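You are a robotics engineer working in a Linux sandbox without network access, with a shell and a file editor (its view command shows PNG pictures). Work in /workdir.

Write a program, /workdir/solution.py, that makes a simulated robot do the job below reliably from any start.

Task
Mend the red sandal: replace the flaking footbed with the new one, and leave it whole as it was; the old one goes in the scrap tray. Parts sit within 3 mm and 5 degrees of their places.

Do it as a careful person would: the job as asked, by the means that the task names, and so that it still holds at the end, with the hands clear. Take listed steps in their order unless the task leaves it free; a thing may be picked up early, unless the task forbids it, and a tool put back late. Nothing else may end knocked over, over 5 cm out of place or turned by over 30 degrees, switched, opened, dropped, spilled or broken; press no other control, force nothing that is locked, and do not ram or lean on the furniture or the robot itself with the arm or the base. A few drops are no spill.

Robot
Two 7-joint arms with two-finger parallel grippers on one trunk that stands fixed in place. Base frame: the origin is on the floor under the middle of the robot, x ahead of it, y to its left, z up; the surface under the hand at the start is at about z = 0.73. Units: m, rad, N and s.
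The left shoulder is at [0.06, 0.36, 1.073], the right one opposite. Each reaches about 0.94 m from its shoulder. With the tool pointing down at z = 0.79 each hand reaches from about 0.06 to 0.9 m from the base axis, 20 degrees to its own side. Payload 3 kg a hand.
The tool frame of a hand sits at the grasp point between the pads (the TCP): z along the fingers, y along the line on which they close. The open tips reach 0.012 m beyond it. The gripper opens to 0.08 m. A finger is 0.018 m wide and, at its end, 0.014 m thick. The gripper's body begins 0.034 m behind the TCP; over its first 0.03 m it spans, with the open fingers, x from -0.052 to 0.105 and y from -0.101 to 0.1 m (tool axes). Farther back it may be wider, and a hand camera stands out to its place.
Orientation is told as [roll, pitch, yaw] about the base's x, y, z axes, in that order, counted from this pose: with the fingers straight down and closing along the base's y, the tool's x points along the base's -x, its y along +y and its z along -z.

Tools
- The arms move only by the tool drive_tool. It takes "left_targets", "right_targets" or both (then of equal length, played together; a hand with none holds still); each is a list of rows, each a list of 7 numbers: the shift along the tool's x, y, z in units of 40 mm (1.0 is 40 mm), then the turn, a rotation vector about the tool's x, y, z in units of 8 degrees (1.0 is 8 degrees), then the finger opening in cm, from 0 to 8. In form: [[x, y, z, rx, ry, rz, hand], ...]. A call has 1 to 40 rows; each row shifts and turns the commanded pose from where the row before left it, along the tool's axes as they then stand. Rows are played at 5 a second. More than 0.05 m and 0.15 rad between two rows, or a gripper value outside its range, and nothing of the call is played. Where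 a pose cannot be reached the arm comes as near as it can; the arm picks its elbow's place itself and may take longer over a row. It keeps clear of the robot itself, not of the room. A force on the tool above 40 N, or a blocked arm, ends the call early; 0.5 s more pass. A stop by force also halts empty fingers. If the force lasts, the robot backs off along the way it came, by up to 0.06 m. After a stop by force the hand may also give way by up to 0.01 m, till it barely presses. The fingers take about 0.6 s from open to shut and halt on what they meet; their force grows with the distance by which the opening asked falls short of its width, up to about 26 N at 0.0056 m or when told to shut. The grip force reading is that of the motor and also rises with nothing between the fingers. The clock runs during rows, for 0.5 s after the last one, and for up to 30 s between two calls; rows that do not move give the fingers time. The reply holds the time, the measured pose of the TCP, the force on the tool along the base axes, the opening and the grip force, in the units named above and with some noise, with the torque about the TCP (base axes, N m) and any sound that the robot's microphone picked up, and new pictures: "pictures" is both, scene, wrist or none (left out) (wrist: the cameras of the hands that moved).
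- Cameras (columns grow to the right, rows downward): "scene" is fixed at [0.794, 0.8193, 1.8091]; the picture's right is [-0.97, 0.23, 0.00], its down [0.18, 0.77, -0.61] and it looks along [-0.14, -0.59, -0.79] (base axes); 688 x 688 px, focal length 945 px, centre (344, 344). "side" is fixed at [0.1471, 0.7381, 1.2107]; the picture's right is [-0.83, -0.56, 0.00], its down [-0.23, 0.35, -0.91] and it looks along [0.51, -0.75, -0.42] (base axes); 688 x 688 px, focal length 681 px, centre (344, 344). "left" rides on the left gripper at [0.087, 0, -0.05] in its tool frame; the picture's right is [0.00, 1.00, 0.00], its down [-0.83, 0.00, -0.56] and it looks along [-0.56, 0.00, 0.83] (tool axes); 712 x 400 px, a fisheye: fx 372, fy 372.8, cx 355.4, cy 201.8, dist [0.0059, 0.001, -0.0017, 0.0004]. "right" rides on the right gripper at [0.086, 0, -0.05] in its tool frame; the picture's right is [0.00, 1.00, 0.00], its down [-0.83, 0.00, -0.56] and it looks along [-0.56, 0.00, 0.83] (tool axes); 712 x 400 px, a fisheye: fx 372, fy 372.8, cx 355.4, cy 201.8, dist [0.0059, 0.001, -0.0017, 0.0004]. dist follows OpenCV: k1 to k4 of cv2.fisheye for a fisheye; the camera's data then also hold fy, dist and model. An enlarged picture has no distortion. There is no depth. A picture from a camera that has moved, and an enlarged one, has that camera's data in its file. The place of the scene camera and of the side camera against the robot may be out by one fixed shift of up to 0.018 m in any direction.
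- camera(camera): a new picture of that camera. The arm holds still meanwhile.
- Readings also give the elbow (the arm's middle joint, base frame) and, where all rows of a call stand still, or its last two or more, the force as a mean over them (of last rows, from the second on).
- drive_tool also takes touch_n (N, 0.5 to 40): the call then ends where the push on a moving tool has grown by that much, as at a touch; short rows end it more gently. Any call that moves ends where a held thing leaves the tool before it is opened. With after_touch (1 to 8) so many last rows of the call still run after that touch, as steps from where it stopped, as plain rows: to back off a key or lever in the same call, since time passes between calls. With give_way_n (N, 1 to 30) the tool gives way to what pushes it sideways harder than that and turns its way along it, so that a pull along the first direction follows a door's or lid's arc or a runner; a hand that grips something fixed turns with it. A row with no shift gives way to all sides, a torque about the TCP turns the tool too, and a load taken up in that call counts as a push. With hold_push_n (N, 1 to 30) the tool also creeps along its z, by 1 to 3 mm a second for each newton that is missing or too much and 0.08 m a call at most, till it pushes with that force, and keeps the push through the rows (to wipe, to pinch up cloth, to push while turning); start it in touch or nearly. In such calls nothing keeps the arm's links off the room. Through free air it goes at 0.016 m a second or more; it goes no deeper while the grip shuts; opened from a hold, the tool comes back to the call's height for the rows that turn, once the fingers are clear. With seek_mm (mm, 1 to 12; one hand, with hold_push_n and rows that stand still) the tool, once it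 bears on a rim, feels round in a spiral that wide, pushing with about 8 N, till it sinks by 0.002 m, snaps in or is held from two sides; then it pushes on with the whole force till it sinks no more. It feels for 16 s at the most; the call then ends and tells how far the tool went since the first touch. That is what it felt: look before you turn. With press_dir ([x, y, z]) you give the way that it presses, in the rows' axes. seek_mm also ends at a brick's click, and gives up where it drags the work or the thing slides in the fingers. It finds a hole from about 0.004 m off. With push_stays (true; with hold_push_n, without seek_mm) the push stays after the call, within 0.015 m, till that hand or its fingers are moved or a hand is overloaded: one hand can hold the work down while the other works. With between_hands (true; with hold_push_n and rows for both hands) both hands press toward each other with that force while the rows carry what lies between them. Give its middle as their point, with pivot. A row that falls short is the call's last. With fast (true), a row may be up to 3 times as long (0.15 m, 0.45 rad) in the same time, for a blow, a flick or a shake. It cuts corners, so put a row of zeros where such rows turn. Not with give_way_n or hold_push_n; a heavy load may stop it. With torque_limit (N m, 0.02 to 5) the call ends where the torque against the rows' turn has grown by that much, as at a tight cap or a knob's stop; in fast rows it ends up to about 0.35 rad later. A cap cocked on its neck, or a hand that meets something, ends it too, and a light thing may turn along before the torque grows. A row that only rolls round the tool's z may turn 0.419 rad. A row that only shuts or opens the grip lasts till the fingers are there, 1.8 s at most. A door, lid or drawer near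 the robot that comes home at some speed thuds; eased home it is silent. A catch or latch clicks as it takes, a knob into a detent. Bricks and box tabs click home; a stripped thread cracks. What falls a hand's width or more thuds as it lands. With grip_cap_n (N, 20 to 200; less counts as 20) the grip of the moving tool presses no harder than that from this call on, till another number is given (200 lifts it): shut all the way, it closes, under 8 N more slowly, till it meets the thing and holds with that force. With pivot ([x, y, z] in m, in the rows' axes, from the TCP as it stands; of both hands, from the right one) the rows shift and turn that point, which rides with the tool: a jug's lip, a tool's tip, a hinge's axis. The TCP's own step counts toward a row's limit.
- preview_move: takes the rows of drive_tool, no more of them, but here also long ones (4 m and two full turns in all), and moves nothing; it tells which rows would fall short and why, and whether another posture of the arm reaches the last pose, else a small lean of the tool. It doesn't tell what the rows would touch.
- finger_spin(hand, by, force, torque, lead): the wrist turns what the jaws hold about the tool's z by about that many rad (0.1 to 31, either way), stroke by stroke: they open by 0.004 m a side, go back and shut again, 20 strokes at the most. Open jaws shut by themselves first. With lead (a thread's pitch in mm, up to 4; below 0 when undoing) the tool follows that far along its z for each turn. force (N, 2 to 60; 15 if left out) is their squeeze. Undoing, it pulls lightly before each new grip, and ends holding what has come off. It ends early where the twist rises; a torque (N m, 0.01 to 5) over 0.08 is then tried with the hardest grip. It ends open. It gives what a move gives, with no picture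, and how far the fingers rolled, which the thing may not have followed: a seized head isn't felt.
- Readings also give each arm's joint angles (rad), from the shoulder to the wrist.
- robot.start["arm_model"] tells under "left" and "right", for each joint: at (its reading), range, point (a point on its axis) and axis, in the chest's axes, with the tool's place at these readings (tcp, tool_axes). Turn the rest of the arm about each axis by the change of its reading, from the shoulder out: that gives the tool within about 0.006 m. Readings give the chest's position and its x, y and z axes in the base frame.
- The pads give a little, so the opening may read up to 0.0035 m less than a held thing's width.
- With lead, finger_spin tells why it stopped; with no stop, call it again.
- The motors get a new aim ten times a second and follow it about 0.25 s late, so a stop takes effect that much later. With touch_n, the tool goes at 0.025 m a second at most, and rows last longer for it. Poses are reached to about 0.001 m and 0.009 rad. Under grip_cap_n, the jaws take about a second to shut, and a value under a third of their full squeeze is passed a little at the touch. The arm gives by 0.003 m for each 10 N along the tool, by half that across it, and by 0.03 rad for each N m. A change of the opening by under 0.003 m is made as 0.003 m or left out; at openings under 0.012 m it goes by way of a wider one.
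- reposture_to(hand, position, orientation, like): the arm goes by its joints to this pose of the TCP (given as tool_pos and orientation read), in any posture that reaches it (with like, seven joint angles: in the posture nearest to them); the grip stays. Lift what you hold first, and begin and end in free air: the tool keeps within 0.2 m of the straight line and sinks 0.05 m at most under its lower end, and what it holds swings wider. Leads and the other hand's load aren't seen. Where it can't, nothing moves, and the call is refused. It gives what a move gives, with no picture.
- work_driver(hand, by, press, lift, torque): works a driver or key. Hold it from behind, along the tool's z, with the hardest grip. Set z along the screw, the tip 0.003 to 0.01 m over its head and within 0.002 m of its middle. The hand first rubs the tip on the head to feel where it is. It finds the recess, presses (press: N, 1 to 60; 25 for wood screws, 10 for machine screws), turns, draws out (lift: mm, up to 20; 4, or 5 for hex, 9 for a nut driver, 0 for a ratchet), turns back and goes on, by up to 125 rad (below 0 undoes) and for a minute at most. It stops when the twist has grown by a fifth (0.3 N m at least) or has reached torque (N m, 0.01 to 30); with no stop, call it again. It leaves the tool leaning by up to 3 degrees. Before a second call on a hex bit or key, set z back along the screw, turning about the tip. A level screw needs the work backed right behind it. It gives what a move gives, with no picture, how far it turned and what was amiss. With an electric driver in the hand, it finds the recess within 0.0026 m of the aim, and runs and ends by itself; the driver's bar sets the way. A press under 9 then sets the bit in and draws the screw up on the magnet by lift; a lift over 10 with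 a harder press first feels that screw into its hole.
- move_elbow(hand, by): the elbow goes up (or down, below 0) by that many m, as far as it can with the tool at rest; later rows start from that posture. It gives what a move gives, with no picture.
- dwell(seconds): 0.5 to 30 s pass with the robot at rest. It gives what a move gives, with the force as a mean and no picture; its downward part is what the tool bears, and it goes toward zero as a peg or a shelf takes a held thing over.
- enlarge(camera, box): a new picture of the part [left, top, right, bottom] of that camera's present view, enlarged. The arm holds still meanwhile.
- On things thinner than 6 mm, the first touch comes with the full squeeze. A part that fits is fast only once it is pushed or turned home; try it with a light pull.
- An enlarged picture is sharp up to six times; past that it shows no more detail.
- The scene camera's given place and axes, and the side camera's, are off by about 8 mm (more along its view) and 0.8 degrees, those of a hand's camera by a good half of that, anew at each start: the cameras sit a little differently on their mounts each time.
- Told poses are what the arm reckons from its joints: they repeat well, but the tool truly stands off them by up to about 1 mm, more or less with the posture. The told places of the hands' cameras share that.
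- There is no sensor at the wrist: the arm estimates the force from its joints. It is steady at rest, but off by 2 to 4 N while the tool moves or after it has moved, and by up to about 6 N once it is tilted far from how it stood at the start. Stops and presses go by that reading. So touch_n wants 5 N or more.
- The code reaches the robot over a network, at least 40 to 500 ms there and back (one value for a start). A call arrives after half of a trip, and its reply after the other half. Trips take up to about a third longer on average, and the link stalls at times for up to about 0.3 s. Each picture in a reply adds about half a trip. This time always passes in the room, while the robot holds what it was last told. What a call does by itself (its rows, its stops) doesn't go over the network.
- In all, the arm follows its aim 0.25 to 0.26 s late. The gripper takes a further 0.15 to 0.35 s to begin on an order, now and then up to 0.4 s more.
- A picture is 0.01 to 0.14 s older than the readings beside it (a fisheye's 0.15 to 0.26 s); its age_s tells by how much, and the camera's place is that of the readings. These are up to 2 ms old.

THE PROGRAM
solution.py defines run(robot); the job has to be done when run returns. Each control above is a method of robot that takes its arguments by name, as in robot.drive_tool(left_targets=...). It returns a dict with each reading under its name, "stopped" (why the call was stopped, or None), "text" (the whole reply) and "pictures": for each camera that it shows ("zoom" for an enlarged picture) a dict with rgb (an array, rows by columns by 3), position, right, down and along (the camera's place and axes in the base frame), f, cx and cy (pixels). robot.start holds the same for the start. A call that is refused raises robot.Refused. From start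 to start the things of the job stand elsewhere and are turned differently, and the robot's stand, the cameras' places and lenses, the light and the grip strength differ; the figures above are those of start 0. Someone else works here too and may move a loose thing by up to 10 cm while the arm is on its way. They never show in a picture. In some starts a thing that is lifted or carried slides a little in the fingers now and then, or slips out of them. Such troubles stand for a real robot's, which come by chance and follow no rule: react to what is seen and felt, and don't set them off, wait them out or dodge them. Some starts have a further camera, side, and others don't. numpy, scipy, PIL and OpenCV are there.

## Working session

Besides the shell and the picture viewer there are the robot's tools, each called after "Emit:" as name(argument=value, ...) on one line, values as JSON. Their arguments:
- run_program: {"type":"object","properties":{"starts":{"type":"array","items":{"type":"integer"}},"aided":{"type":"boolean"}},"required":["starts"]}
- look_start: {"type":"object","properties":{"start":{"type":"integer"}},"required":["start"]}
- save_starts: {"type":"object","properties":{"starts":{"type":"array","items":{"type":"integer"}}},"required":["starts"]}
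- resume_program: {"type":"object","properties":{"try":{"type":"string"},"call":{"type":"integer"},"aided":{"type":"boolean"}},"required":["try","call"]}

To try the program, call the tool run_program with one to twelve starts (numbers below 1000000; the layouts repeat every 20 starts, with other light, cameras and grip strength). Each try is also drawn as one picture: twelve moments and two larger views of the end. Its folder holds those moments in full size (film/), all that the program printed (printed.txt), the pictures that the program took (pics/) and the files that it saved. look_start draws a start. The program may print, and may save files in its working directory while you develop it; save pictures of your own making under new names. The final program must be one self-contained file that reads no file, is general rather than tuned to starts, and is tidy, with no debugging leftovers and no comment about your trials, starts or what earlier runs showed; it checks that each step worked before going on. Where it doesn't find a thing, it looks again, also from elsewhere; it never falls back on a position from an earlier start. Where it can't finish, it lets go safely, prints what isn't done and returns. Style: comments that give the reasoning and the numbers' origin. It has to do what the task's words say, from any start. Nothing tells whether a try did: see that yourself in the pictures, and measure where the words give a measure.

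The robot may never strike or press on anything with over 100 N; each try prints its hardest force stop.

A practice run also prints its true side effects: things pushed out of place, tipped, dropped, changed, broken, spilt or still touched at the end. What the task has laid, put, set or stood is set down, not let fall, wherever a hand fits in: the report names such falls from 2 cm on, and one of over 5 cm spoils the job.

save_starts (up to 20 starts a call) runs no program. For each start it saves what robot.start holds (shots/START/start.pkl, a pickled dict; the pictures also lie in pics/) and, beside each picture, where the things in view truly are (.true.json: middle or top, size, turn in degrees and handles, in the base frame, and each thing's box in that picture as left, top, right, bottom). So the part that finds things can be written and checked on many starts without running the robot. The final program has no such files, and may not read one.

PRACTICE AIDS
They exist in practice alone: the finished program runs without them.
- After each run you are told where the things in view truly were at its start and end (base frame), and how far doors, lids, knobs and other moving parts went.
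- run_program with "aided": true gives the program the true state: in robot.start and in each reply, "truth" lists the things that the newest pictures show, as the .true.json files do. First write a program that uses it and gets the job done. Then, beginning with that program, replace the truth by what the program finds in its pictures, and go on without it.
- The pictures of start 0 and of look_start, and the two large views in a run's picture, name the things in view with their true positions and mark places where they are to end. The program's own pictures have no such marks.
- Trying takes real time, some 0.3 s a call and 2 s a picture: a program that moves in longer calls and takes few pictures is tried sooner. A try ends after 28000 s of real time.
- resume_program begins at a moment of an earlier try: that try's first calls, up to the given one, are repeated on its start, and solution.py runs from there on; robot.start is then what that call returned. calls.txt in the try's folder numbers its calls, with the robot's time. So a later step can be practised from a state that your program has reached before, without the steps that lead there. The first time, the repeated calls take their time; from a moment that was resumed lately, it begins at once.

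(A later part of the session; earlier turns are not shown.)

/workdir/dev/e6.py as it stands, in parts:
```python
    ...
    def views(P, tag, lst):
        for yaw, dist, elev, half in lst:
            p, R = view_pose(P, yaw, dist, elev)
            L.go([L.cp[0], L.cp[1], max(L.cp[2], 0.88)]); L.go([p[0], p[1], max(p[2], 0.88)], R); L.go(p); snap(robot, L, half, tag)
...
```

View /tmp/m.png

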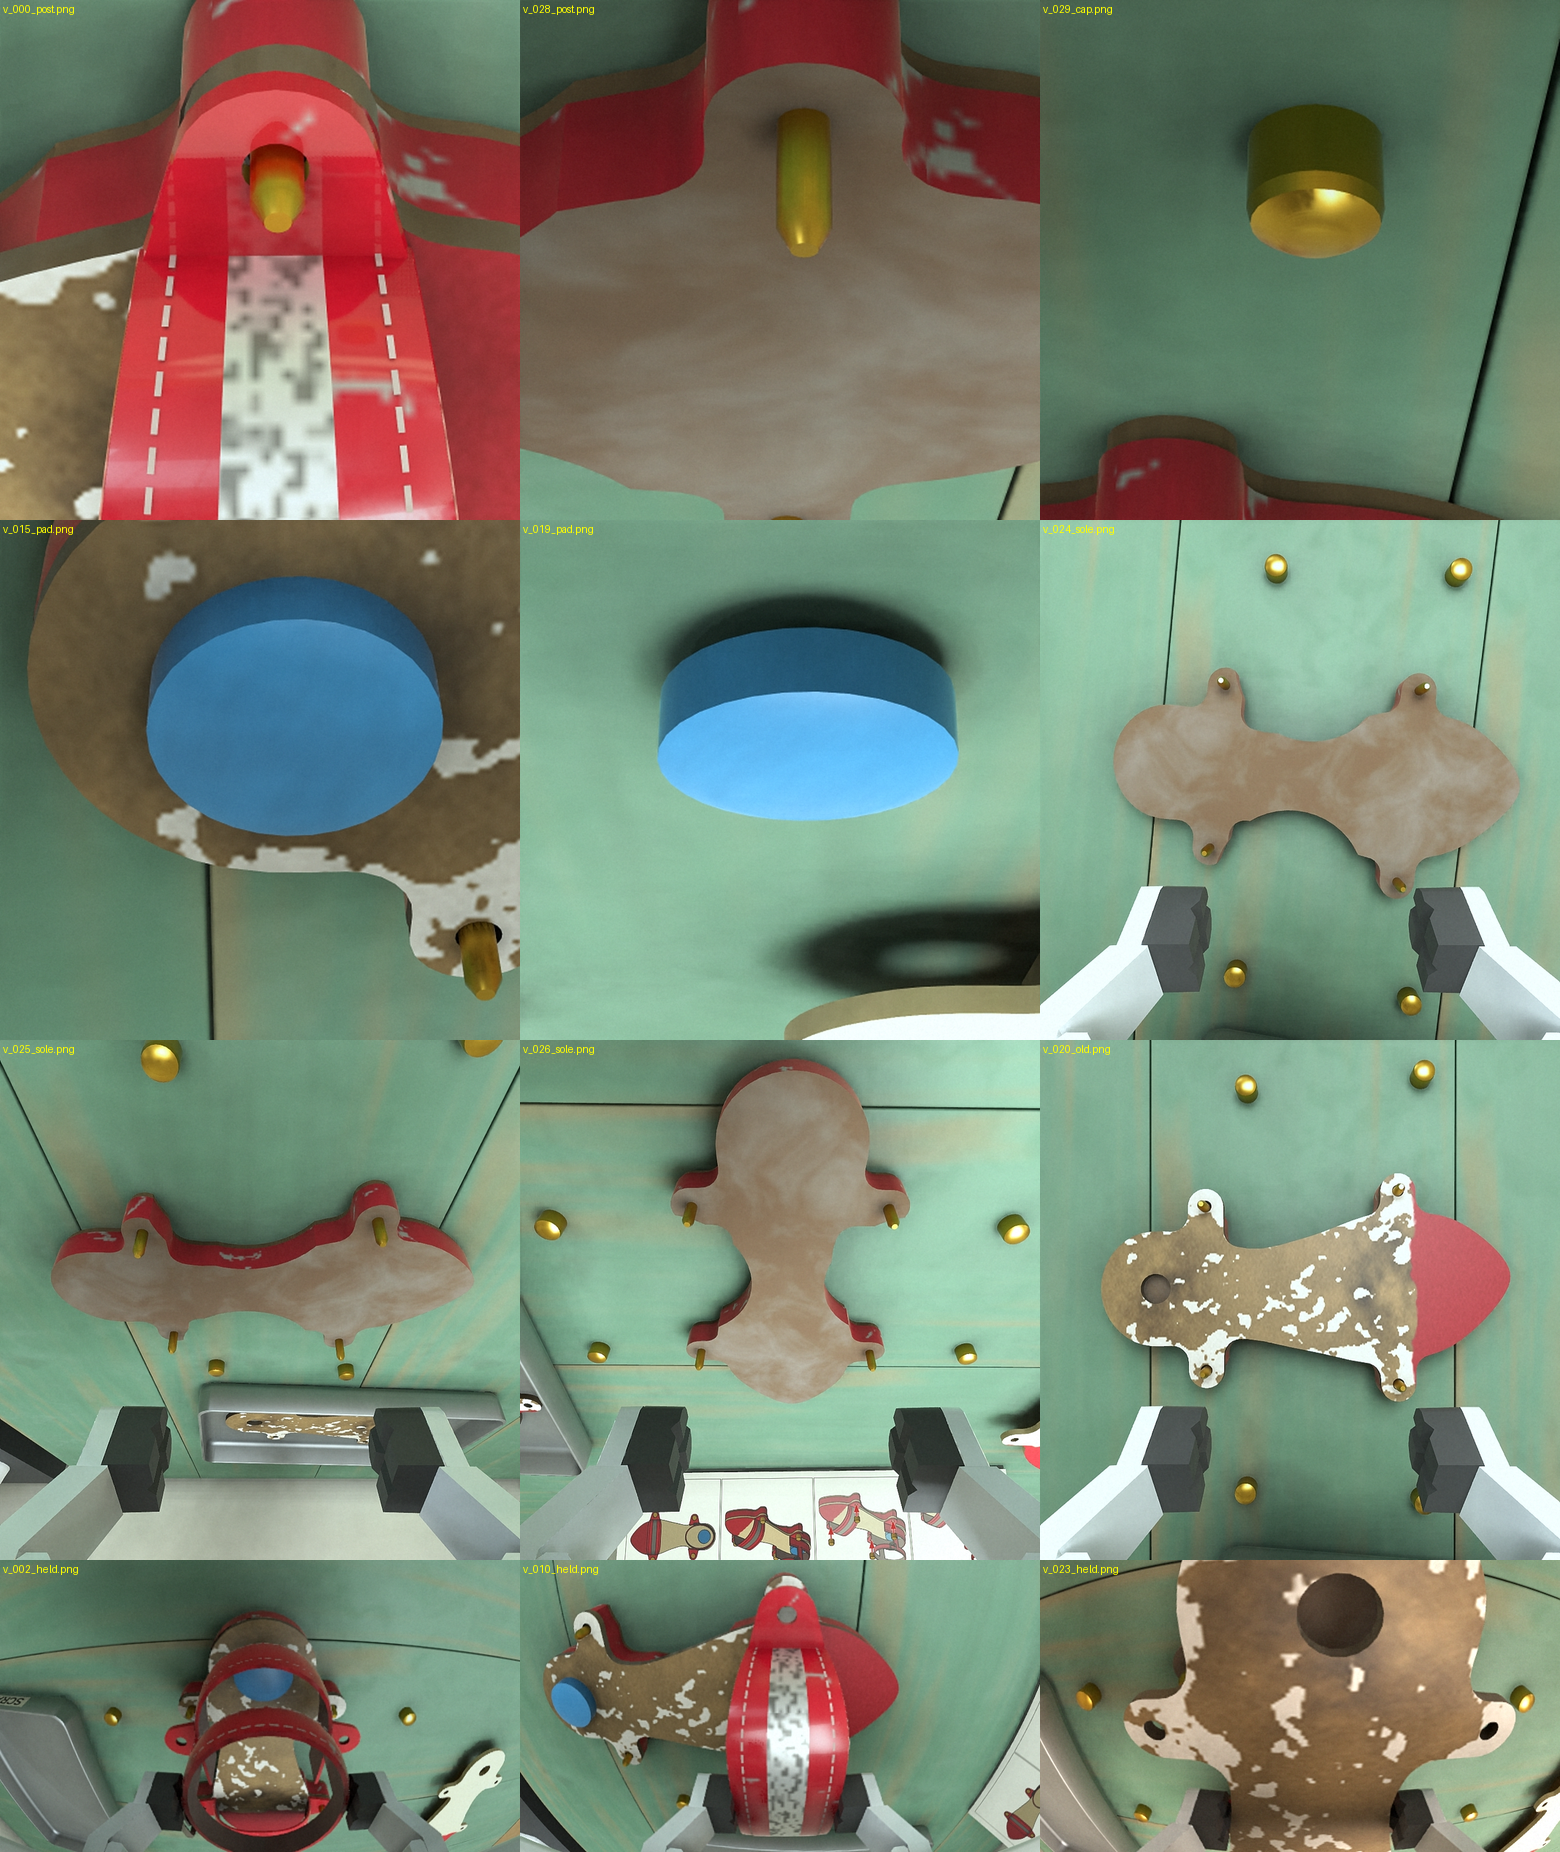

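```bash
cd /workdir && cat > dev/geo.py <<'EOF'
import numpy as np, cv2, pickle, glob
from scipy.spatial.transform import Rotation as Rot
from scipy.optimize import least_squares
def load(f): return pickle.load(open(f,'rb'))
def camRt(c, cal=None):
    R=np.stack([c['right'],c['down'],c['along']],1); u,s,vt=np.linalg.svd(R); R=u@vt
    t=np.array(c['position'],float)
    if cal is not None:
        t=t+R@cal[:3]; R=R@Rot.from_rotvec(cal[3:6]).as_matrix()
    return R,t
def proj(c,P,cal=None):
    R,t=camRt(c,cal); Q=(np.asarray(P)-t)@R
    x,y,z=Q[...,0],Q[...,1],Q[...,2]
    if c.get('model')=='fisheye':
        rr=np.hypot(x,y); th=np.arctan2(rr,z); k=c['dist']
        sc=th*(1+k[0]*th**2+k[1]*th**4+k[2]*th**6+k[3]*th**8)/np.maximum(rr,1e-12)
        return np.stack([c['cx']+c['f']*x*sc,c['cy']+c['fy']*y*sc],-1)
    return np.stack([c['cx']+c['f']*x/z,c['cy']+c.get('fy',c['f'])*y/z],-1)
def rays(c,uv,cal=None):
    R,t=camRt(c,cal); uv=np.asarray(uv,float)
    x=(uv[...,0]-c['cx'])/c['f']; y=(uv[...,1]-c['cy'])/c.get('fy',c['f'])
    if c.get('model')=='fisheye':
        td=np.hypot(x,y); th=td.copy(); k=c['dist']
        for i in range(5): th=td/(1+k[0]*th**2+k[1]*th**4+k[2]*th**6+k[3]*th**8)
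        s=np.sin(th)/np.maximum(td,1e-12); d=np.stack([x*s,y*s,np.cos(th)],-1)
    else: d=np.stack([x,y,np.ones_like(x)],-1)
    return t,d@R.T
def onplane(c,uv,z,cal=None):
    t,d=rays(c,uv,cal); return t+d*((z-t[2])/d[...,2])[...,None]
def rect(c,z,x0,x1,y0,y1,res,cal=None,pose=(0,0,0)):
    """image columns = local x, rows = local y downward from y1"""
    X,Y=np.meshgrid(np.arange(x0,x1,res),np.arange(y1,y0,-res))
    cs,sn=np.cos(pose[2]),np.sin(pose[2])
    P=np.stack([pose[0]+cs*X-sn*Y,pose[1]+sn*X+cs*Y,np.full_like(X,z)],-1)
    uv=proj(c,P,cal).astype(np.float32)
    return cv2.remap(c['rgb'],uv[...,0],uv[...,1],cv2.INTER_LINEAR)
def sample(img,uv):
    uv=np.asarray(uv,np.float32); sh=uv.shape[:-1]; uv=uv.reshape(-1,sh[-1],2) if len(sh)>1 else uv[None]
    o=cv2.remap(img.astype(np.float32),uv[...,0],uv[...,1],cv2.INTER_LINEAR,borderMode=cv2.BORDER_REPLICATE)
    return o.reshape(sh+o.shape[2:])
EOF
cat > dev/cal0.py <<'EOF'
import sys; sys.path.insert(0,'dev')
from geo import *
V=[load(f) for f in sorted(glob.glob('runs/006_start0/v_*nf.pkl'))]
H=np.array([[0.0545,0.058],[0.0545,-0.058],[-0.0595,0.049],[-0.0595,-0.049],[-0.0905,0]])+[0.622,0.34]
rad=[0.0035]*4+[0.009]
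z=0.751
obs=[]
for v in V:
    c=v['c']; g=c['rgb'].astype(np.float32); lum=g[...,0]+g[...,1]
    o=[]
    for h,r in zip(H,rad):
        W=0.016 if r>0.005 else 0.013; res=0.0001
        im=rect(dict(c,rgb=lum),z,h[0]-W,h[0]+W,h[1]-W,h[1]+W,res)
        hi=np.percentile(im,90); m=(im<0.8*hi).astype(np.uint8)
        n,lab,stt,cen=cv2.connectedComponentsWithStats(m)
        best=None
        for k in range(1,n):
            a=stt[k,4]*res*res
            if 0.6<a/(np.pi*r*r)<1.6 and stt[k,0]>0 and stt[k,1]>0 and stt[k,0]+stt[k,2]<m.shape[1] and stt[k,1]+stt[k,3]<m.shape[0]: best=k
        if best is None: o.append(None); continue
        p=np.array([h[0]-W+cen[best][0]*res,h[1]+W-cen[best][1]*res,z])
        # refine by strongest falling edge from outside
        for it in range(2):
            a=np.linspace(0,2*np.pi,48,endpoint=False); rs=r+np.linspace(-0.002,0.002,41)
            P=p+np.stack([np.cos(a)[:,None]*rs,np.sin(a)[:,None]*rs,0*a[:,None]*rs],-1)
            pr=sample(lum,proj(c,P)); d=np.gradient(cv2.GaussianBlur(pr,(0,0),1.5,sigmaY=0.01),axis=1)
            e=rs[d.argmax(1)]; Q=np.stack([np.cos(a)*e,np.sin(a)*e],1)
            s=least_squares(lambda x:np.hypot(*(Q-x[:2]).T)-x[2],[0,0,r],loss='soft_l1',f_scale=1e-4).x
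            p[:2]+=s[:2]
        o.append((proj(c,p),s[2]))
    obs.append(o); print([None if q is None else round(q[1]*2000,2) for q in o])
def res(x):
    cal=x[:6]; zz=x[6]; P=np.c_[x[7:].reshape(5,2),np.full(5,zz)]; out=[]
    for v,o in zip(V,obs):
        for k,q in enumerate(o):
            if q is not None:
                out+=list((proj(v['c'],P[k],cal)-q[0])*np.linalg.norm(P[k]-v['c']['position'])/v['c']['f']*1000)
    return np.array(out)
x0=np.r_[np.zeros(6),z,H.ravel()]
s=least_squares(res,x0,x_scale=1e-3,loss='soft_l1',f_scale=0.3)
print('cal mm',s.x[:3]*1000,'deg',np.degrees(s.x[3:6]),'z',s.x[6]); P=s.x[7:].reshape(5,2); print((P-[0.622,0.34])*1000); print('rms',np.sqrt(np.mean(s.fun**2)))
C=np.linalg.inv(s.jac.T@s.jac)*np.mean(s.fun**2); print('sd',np.sqrt(np.diag(C))[:7]*1000)
print(np.round(s.fun.reshape(-1,2)[:,0],2)); print(np.round(s.fun.reshape(-1,2)[:,1],2))
np.save('dev/cal0L.npy',s.x[:6])
EOF
python3 dev/cal0.py
```

```text
[np.float64(6.85), np.float64(6.86), np.float64(6.84), np.float64(6.88), np.float64(17.38)]
[np.float64(6.75), np.float64(6.77), np.float64(6.76), None, None]
[np.float64(6.71), None, np.float64(6.76), None, None]
[np.float64(6.78), np.float64(6.82), np.float64(6.82), np.float64(6.86), None]
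[np.float64(6.82), np.float64(6.79), np.float64(6.81), np.float64(6.82), None]
[np.float64(6.82), np.float64(6.8), np.float64(6.87), np.float64(6.83), None]
[np.float64(6.45), None, np.float64(6.61), None, None]
[None, None, np.float64(6.47), np.float64(6.48), np.float64(16.78)]
[np.float64(6.71), np.float64(6.78), np.float64(6.76), np.float64(6.74), np.float64(17.12)]
[np.float64(6.79), np.float64(6.8), np.float64(6.77), np.float64(6.83), np.float64(17.22)]
cal mm [-3.60534286  6.92140001 -2.02924357] deg [ 0.13609026  0.52818364 -0.43993438] z 0.7501691477975821
[[ 55.16993973  59.47734625]
 [ 55.54593732 -55.92449789]
 [-59.1667728   50.17392042]
 [-58.90462246 -47.28396885]
 [-88.88037029   1.39124293]]
rms 0.17740296819374182
sd [0.31203595 0.38164949 1.04623266 1.33185938 1.28566862 6.62972015
 0.16495526]
[ 0.03 -0.07 -0.06 -0.03  0.01 -0.3  -0.4  -0.22 -0.12  0.08  0.07  0.06
  0.03 -0.02  0.23  0.05  0.21  0.04  0.09  0.12  0.04  0.05  0.21  0.07
 -0.01 -0.11  0.01  0.01 -0.26 -0.01 -0.23 -0.13  0.23  0.1   0.13 -0.09
 -0.04]
[ 0.    0.05  0.01  0.02  0.04 -0.16 -0.2  -0.39  0.1  -0.04 -0.27 -0.14
 -0.24 -0.25  0.05  0.01 -0.12 -0.07 -0.04 -0.    0.01  0.04  0.19  0.43
  0.08 -0.21 -0.1   0.32  0.06 -0.04 -0.21 -0.23  0.41  0.5   0.22  0.31
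  0.25]
```

```bash
cd /workdir && cat > dev/stat.py <<'EOF'
import json,numpy as np
from scipy.optimize import least_squares
D=[]
for i in range(20):
    d={}; caps=set()
    for c in ['scene','left','right','side']:
        for t in json.load(open(f'shots/{i}/pics/000_{c}.true.json'))['things']:
            if 'centre' not in t: continue
            if t['name']=='brass cap': caps.add(tuple(t['centre'][:2]))
            else: d[t['name']]=t
    s=d['red sandal sole']; a=np.radians(s['yaw']); R=np.array([[np.cos(a),-np.sin(a)],[np.sin(a),np.cos(a)]])
    loc=[(np.array(c)-s['centre'][:2])@R for c in caps]
    if len(loc)<4: continue
    loc.sort(key=lambda p:(p[0]<0,p[1]<0))
    D.append(np.array(loc+[(np.array(d[n]['centre'][:2])-s['centre'][:2])@R for n in ['heel pad','toe strap','ankle strap','flaking footbed']]))
D=np.array(D)*1000; print(len(D)); print(np.round(D.mean(0),2)); print(np.round(D.std(0)/np.sqrt(len(D)),2))
print('front',np.linalg.norm(D[:,0]-D[:,1],axis=1).mean(),'rear',np.linalg.norm(D[:,2]-D[:,3],axis=1).mean(),'len',np.linalg.norm(D[:,0]+D[:,1]-D[:,2]-D[:,3],axis=1).mean()/2)
EOF
mv dev/stat.py dev/stat0.py; python3 dev/stat0.py
```

```text
20
[[ 5.481e+01  5.814e+01]
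 [ 5.490e+01 -5.809e+01]
 [-6.022e+01  4.881e+01]
 [-6.016e+01 -4.913e+01]
 [-9.011e+01 -2.400e-01]
 [ 5.487e+01  3.000e-02]
 [-7.796e+01 -1.300e-01]
 [-1.700e-01 -1.100e-01]]
[[0.09 0.12]
 [0.1  0.1 ]
 [0.12 0.1 ]
 [0.1  0.1 ]
 [0.11 0.09]
 [0.09 0.1 ]
 [0.09 0.08]
 [0.07 0.07]]
front 116.23573327771055 rear 97.93721543761792 len 115.04849170165544
```

```bash
cd /workdir && cat >> dev/cal0.py <<'EOF'
M=np.array([[0.055,0.058],[0.055,-0.058],[-0.060,0.049],[-0.060,-0.049],[-0.090,0]])
def res2(x,zfix=None):
    a=x[9]; P=M@np.array([[np.cos(a),np.sin(a)],[-np.sin(a),np.cos(a)]])+x[7:9]
    return np.r_[res(np.r_[x[:7],P.ravel()]), 0 if zfix is None else (x[6]-zfix)*1e5]
for zf in (None,0.751):
    s=least_squares(res2,np.r_[np.zeros(6),z,0.622,0.34,0],x_scale=1e-3,loss='soft_l1',f_scale=0.3,args=(zf,))
    print('cal mm',s.x[:3]*1000,'deg',np.degrees(s.x[3:6]),'z',s.x[6],s.x[7:]); print('rms',np.sqrt(np.mean(s.fun**2)))
    C=np.linalg.inv(s.jac.T@s.jac)*np.mean(s.fun**2); print('sd',np.sqrt(np.diag(C))*1000)
np.save('dev/cal0L.npy',s.x[:6]); np.save('dev/nfpose.npy',s.x[7:])
from PIL import Image
ims=[rect(V[k]['c'],0.751,-0.13,0.13,-0.075,0.075,0.0003,s.x[:6],s.x[7:]) for k in (3,4,0,2)]
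Image.fromarray(np.vstack([np.hstack(ims[:2]),np.hstack(ims[2:])])).save('/tmp/m.png')
EOF
python3 dev/cal0.py | tail -8
```

```text
rms 0.18045447218314847
sd [0.31300491 0.36390356 0.18759677 1.28382524 1.28201592 6.39598051
 0.16877162 0.03376688 0.03828638 6.52268391]
cal mm [-3.70682793  7.94538483 -4.11013767] deg [ 0.30376368  0.54420319 -0.39682357] z 0.7509999123128693 [0.62262985 0.3416097  0.0022446 ]
rms 0.21687608460182525
sd [3.93325137e-01 3.55401851e-01 1.40853339e-01 1.34334000e+00
 1.62647490e+00 8.34000215e+00 2.17005395e-03 4.30211716e-02
 4.79967456e-02 8.47856449e+00]
```

View /tmp/m.png

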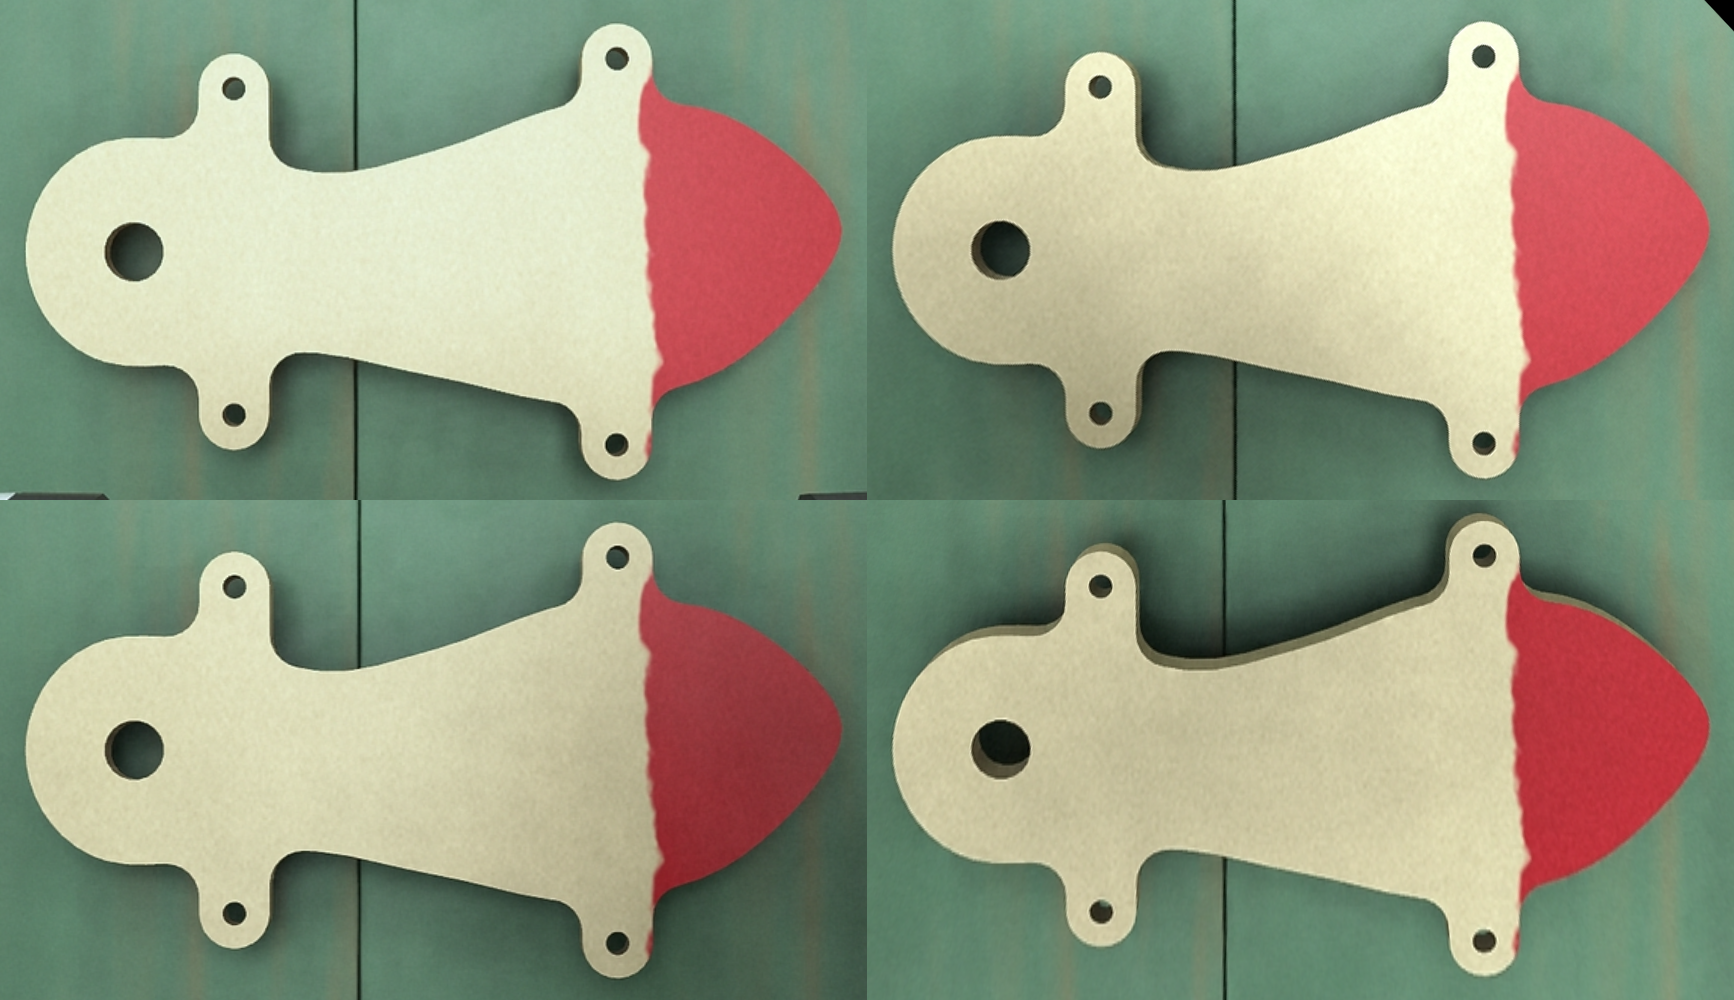

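```bash
cd /workdir && cat >> dev/cal0.py <<'EOF'
s=least_squares(res2,np.r_[np.zeros(6),z,0.622,0.34,0],x_scale=1e-3,loss='soft_l1',f_scale=0.3,args=(None,))
print(s.x*1000); np.save('dev/cal0L.npy',s.x[:6]); np.save('dev/nfpose.npy',s.x[6:])
EOF
python3 dev/cal0.py | tail -2
cat > dev/meas1.py <<'EOF'
import sys; sys.path.insert(0,'dev')
from geo import *
from PIL import Image, ImageDraw
from scipy.ndimage import gaussian_filter1d
cal=np.load('dev/cal0L.npy'); q=np.load('dev/nfpose.npy'); z=q[0]; pose=q[1:]
V=[load(f) for f in sorted(glob.glob('runs/006_start0/v_*nf.pkl'))]
res=0.0002
def outline(views,z,pose,maskf,feat):
    im=rect(views[0]['c'],z,-0.13,0.13,-0.075,0.075,res,cal,pose).astype(np.float32)
    m=maskf(cv2.GaussianBlur(im,(0,0),1.5)).astype(np.uint8)
    m=cv2.morphologyEx(m,cv2.MORPH_OPEN,np.ones((9,9)))
    c=max(cv2.findContours(m,cv2.RETR_EXTERNAL,cv2.CHAIN_APPROX_NONE)[0],key=len)[:,0].astype(float)
    P=np.c_[-0.13+c[:,0]*res,0.075-c[:,1]*res]; P=gaussian_filter1d(P,4,axis=0,mode='wrap')[::3]
    if np.cross(np.c_[P,0*P[:,0]],np.c_[np.roll(P,-1,0),0*P[:,0]])[:,2].sum()<0: P=P[::-1]
    for it in range(3):
        T=np.roll(P,-2,0)-np.roll(P,2,0); T/=np.linalg.norm(T,axis=1)[:,None]; N=np.c_[T[:,1],-T[:,0]]
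        ss=np.linspace(-0.0012,0.0012,25); E=[]
        for v in views:
            Q=P[:,None]+N[:,None]*ss[None,:,None]; a=pose[2]
            W=np.concatenate([Q@np.array([[np.cos(a),np.sin(a)],[-np.sin(a),np.cos(a)]])+pose[:2],np.full(Q.shape[:2]+(1,),z)],-1)
            pr=sample(v['c']['rgb'],proj(v['c'],W,cal))
            d=np.linalg.norm(gaussian_filter1d(pr,2,axis=1,order=1,mode='nearest'),axis=2)
            d=gaussian_filter1d(d,1,axis=0,mode='wrap'); w=np.maximum(d-0.8*d.max(1,keepdims=True),0)
            E.append((w*ss).sum(1)/w.sum(1))
        e=np.median(E,0); P=gaussian_filter1d(P+N*e[:,None],1.0,axis=0,mode='wrap')
    return P
P=outline([V[k] for k in (3,4,0,5,9,8)],z,pose,lambda im:(im[...,0]>0.9*im[...,1])&(im[...,0]>110),None)
np.save('dev/fb_outline.npy',P); print(P.min(0),P.max(0))
A=cv2.approxPolyDP((P*1000).astype(np.float32),0.2,True)[:,0]; print(len(A)); print(np.round(A,1).tolist())
S=[load(f) for f in sorted(glob.glob('runs/008_start0/v_*sole.pkl'))]
ims=[rect(v['c'],z-0.002,-0.13,0.13,-0.075,0.075,0.0003,cal,(0.4995,0.0752,0)) for v in S]
I=Image.fromarray(np.vstack([np.hstack(ims[:2]),np.hstack(ims[2:])])); D=ImageDraw.Draw(I)
for ox in (0,867):
  for oy in (0,500):
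    for p in P[::3]: D.point((ox+(p[0]+0.13)/0.0003,oy+(0.075-p[1])/0.0003),fill=(0,0,255))
    for p in [[0.055,0.058],[0.055,-0.058],[-0.060,0.049],[-0.060,-0.049]]:
        u,v=ox+(p[0]+0.13)/0.0003,oy+(0.075-p[1])/0.0003; D.ellipse([u-9,v-9,u+9,v+9],outline=(0,0,255))
I.save('/tmp/m.png')
EOF
python3 dev/meas1.py
```

```text
[ -3.62859655   7.10446724  -3.37615188   2.92178521   9.21603818
  -6.84788    750.1927091  622.64609438 341.62308532   2.07975828]
[-0.12250118 -0.06835835] [0.12239466 0.06830781]
145
[[122.30000305175781, 7.199999809265137], [121.5999984741211, 10.600000381469727], [119.19999694824219, 15.199999809265137], [112.0999984741211, 24.200000762939453], [112.0, 25.0], [113.69999694824219, 26.799999237060547], [113.69999694824219, 27.5], [112.5, 29.600000381469727], [112.0, 29.700000762939453], [111.30000305175781, 29.0], [111.30000305175781, 26.799999237060547], [110.80000305175781, 26.299999237060547], [109.9000015258789, 26.299999237060547], [108.4000015258789, 27.200000762939453], [103.69999694824219, 31.100000381469727], [98.9000015258789, 34.599998474121094], [91.80000305175781, 38.79999923706055], [85.30000305175781, 41.599998474121094], [79.9000015258789, 43.20000076293945], [73.30000305175781, 44.400001525878906], [70.0999984741211, 45.70000076293945], [67.80000305175781, 47.900001525878906], [66.0999984741211, 51.0], [65.5, 53.5], [65.0999984741211, 60.29999923706055], [63.70000076293945, 63.400001525878906], [61.79999923706055, 65.69999694824219], [60.0, 66.9000015258789], [57.5, 67.9000015258789], [54.400001525878906, 68.30000305175781], [51.900001525878906, 67.80000305175781], [49.400001525878906, 66.69999694824219], [47.599998474121094, 65.19999694824219], [46.0, 63.400001525878906], [45.099998474121094, 61.400001525878906], [44.599998474121094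, 59.599998474121094], [44.20000076293945, 51.79999923706055], [43.599998474121094, 49.29999923706055], [41.900001525878906, 46.400001525878906], [39.099998474121094, 44.099998474121094], [25.899999618530273, 39.599998474121094], [9.699999809265137, 33.400001525878906], [1.2999999523162842, 30.700000762939453], [-16.700000762939453, 25.600000381469727], [-26.200000762939453, 23.899999618530273], [-33.400001525878906, 23.799999237060547], [-36.400001525878906, 24.100000381469727], [-43.0, 25.5], [-46.0, 27.299999237060547], [-47.900001525878906, 29.5], [-49.20000076293945, 33.20000076293945], [-49.599998474121094, 50.0], [-50.70000076293945, 53.70000076293945], [-53.0, 56.70000076293945], [-56.599998474121094, 58.79999923706055], [-60.400001525878906, 59.400001525878906], [-64.0999984741211, 58.599998474121094], [-67.0999984741211, 56.5], [-69.30000305175781, 53.599998474121094], [-70.4000015258789, 49.79999923706055], [-70.5999984741211, 43.79999923706055], [-71.0, 41.400001525878906], [-72.30000305175781, 38.400001525878906], [-74.69999694824219, 36.0], [-77.19999694824219, 34.70000076293945], [-79.0, 34.29999923706055], [-92.19999694824219, 34.099998474121094], [-98.9000015258789, 33.0], [-103.19999694824219, 31.299999237060547], [-106.80000305175781, 29.299999237060547], [-112.30000305175781, 24.899999618530273], [-114.9000015258789, 21.799999237060547], [-117.0999984741211, 18.799999237060547], [-119.9000015258789, 13.300000190734863], [-121.30000305175781, 9.100000381469727], [-122.5, 2.4000000953674316], [-122.4000015258789, -3.0], [-121.19999694824219, -9.699999809265137], [-119.69999694824219, -13.899999618530273], [-117.5999984741211, -18.100000381469727], [-113.0999984741211, -24.0], [-107.80000305175781, -28.700000762939453], [-103.0, -31.399999618530273], [-98.19999694824219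, -33.20000076293945], [-91.5999984741211, -34.20000076293945], [-81.4000015258789, -34.0], [-78.9000015258789, -34.29999923706055], [-75.80000305175781, -35.29999923706055], [-73.4000015258789, -37.20000076293945], [-72.0, -39.0], [-71.0, -41.5], [-70.5, -50.0], [-69.4000015258789, -53.5], [-66.69999694824219, -56.900001525878906], [-63.70000076293945, -58.70000076293945], [-60.79999923706055, -59.400001525878906], [-57.79999923706055, -59.20000076293945], [-54.900001525878906, -58.0], [-52.599998474121094, -56.29999923706055], [-50.79999923706055, -54.0], [-49.900001525878906, -51.599998474121094], [-49.5, -48.599998474121094], [-49.400001525878906, -39.599998474121094], [-48.900001525878906, -37.099998474121094], [-48.099998474121094, -35.20000076293945], [-46.099998474121094, -32.900001525878906], [-43.099998474121094, -30.899999618530273], [-40.0, -30.200000762939453], [-36.400001525878906, -30.200000762939453], [-25.5, -31.700000762939453], [8.699999809265137, -39.099998474121094], [25.5, -43.099998474121094], [38.099998474121094, -45.5], [41.099998474121094, -47.599998474121094], [43.29999923706055, -50.5], [44.20000076293945, -53.5], [44.5, -58.400001525878906], [44.900001525878906, -60.79999923706055], [46.70000076293945, -64.30000305175781], [48.099998474121094, -65.9000015258789], [50.5, -67.30000305175781], [52.900001525878906, -68.0999984741211], [55.20000076293945, -68.4000015258789], [58.099998474121094, -67.80000305175781], [60.5, -66.69999694824219], [62.79999923706055, -64.9000015258789], [63.900001525878906, -63.099998474121094], [64.4000015258789, -60.599998474121094], [65.4000015258789, -58.400001525878906], [64.5, -56.599998474121094], [65.4000015258789, -54.20000076293945], [65.80000305175781, -48.099998474121094], [66.5, -46.29999923706055], [68.0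, -43.900001525878906], [69.69999694824219, -42.400001525878906], [71.5, -41.29999923706055], [80.5, -38.20000076293945], [87.5999984741211, -34.79999923706055], [94.0999984741211, -30.399999618530273], [102.9000015258789, -23.100000381469727], [110.5, -15.300000190734863], [117.5999984741211, -6.199999809265137], [119.69999694824219, -2.700000047683716], [121.30000305175781, 0.800000011920929], [122.19999694824219, 4.300000190734863]]
```

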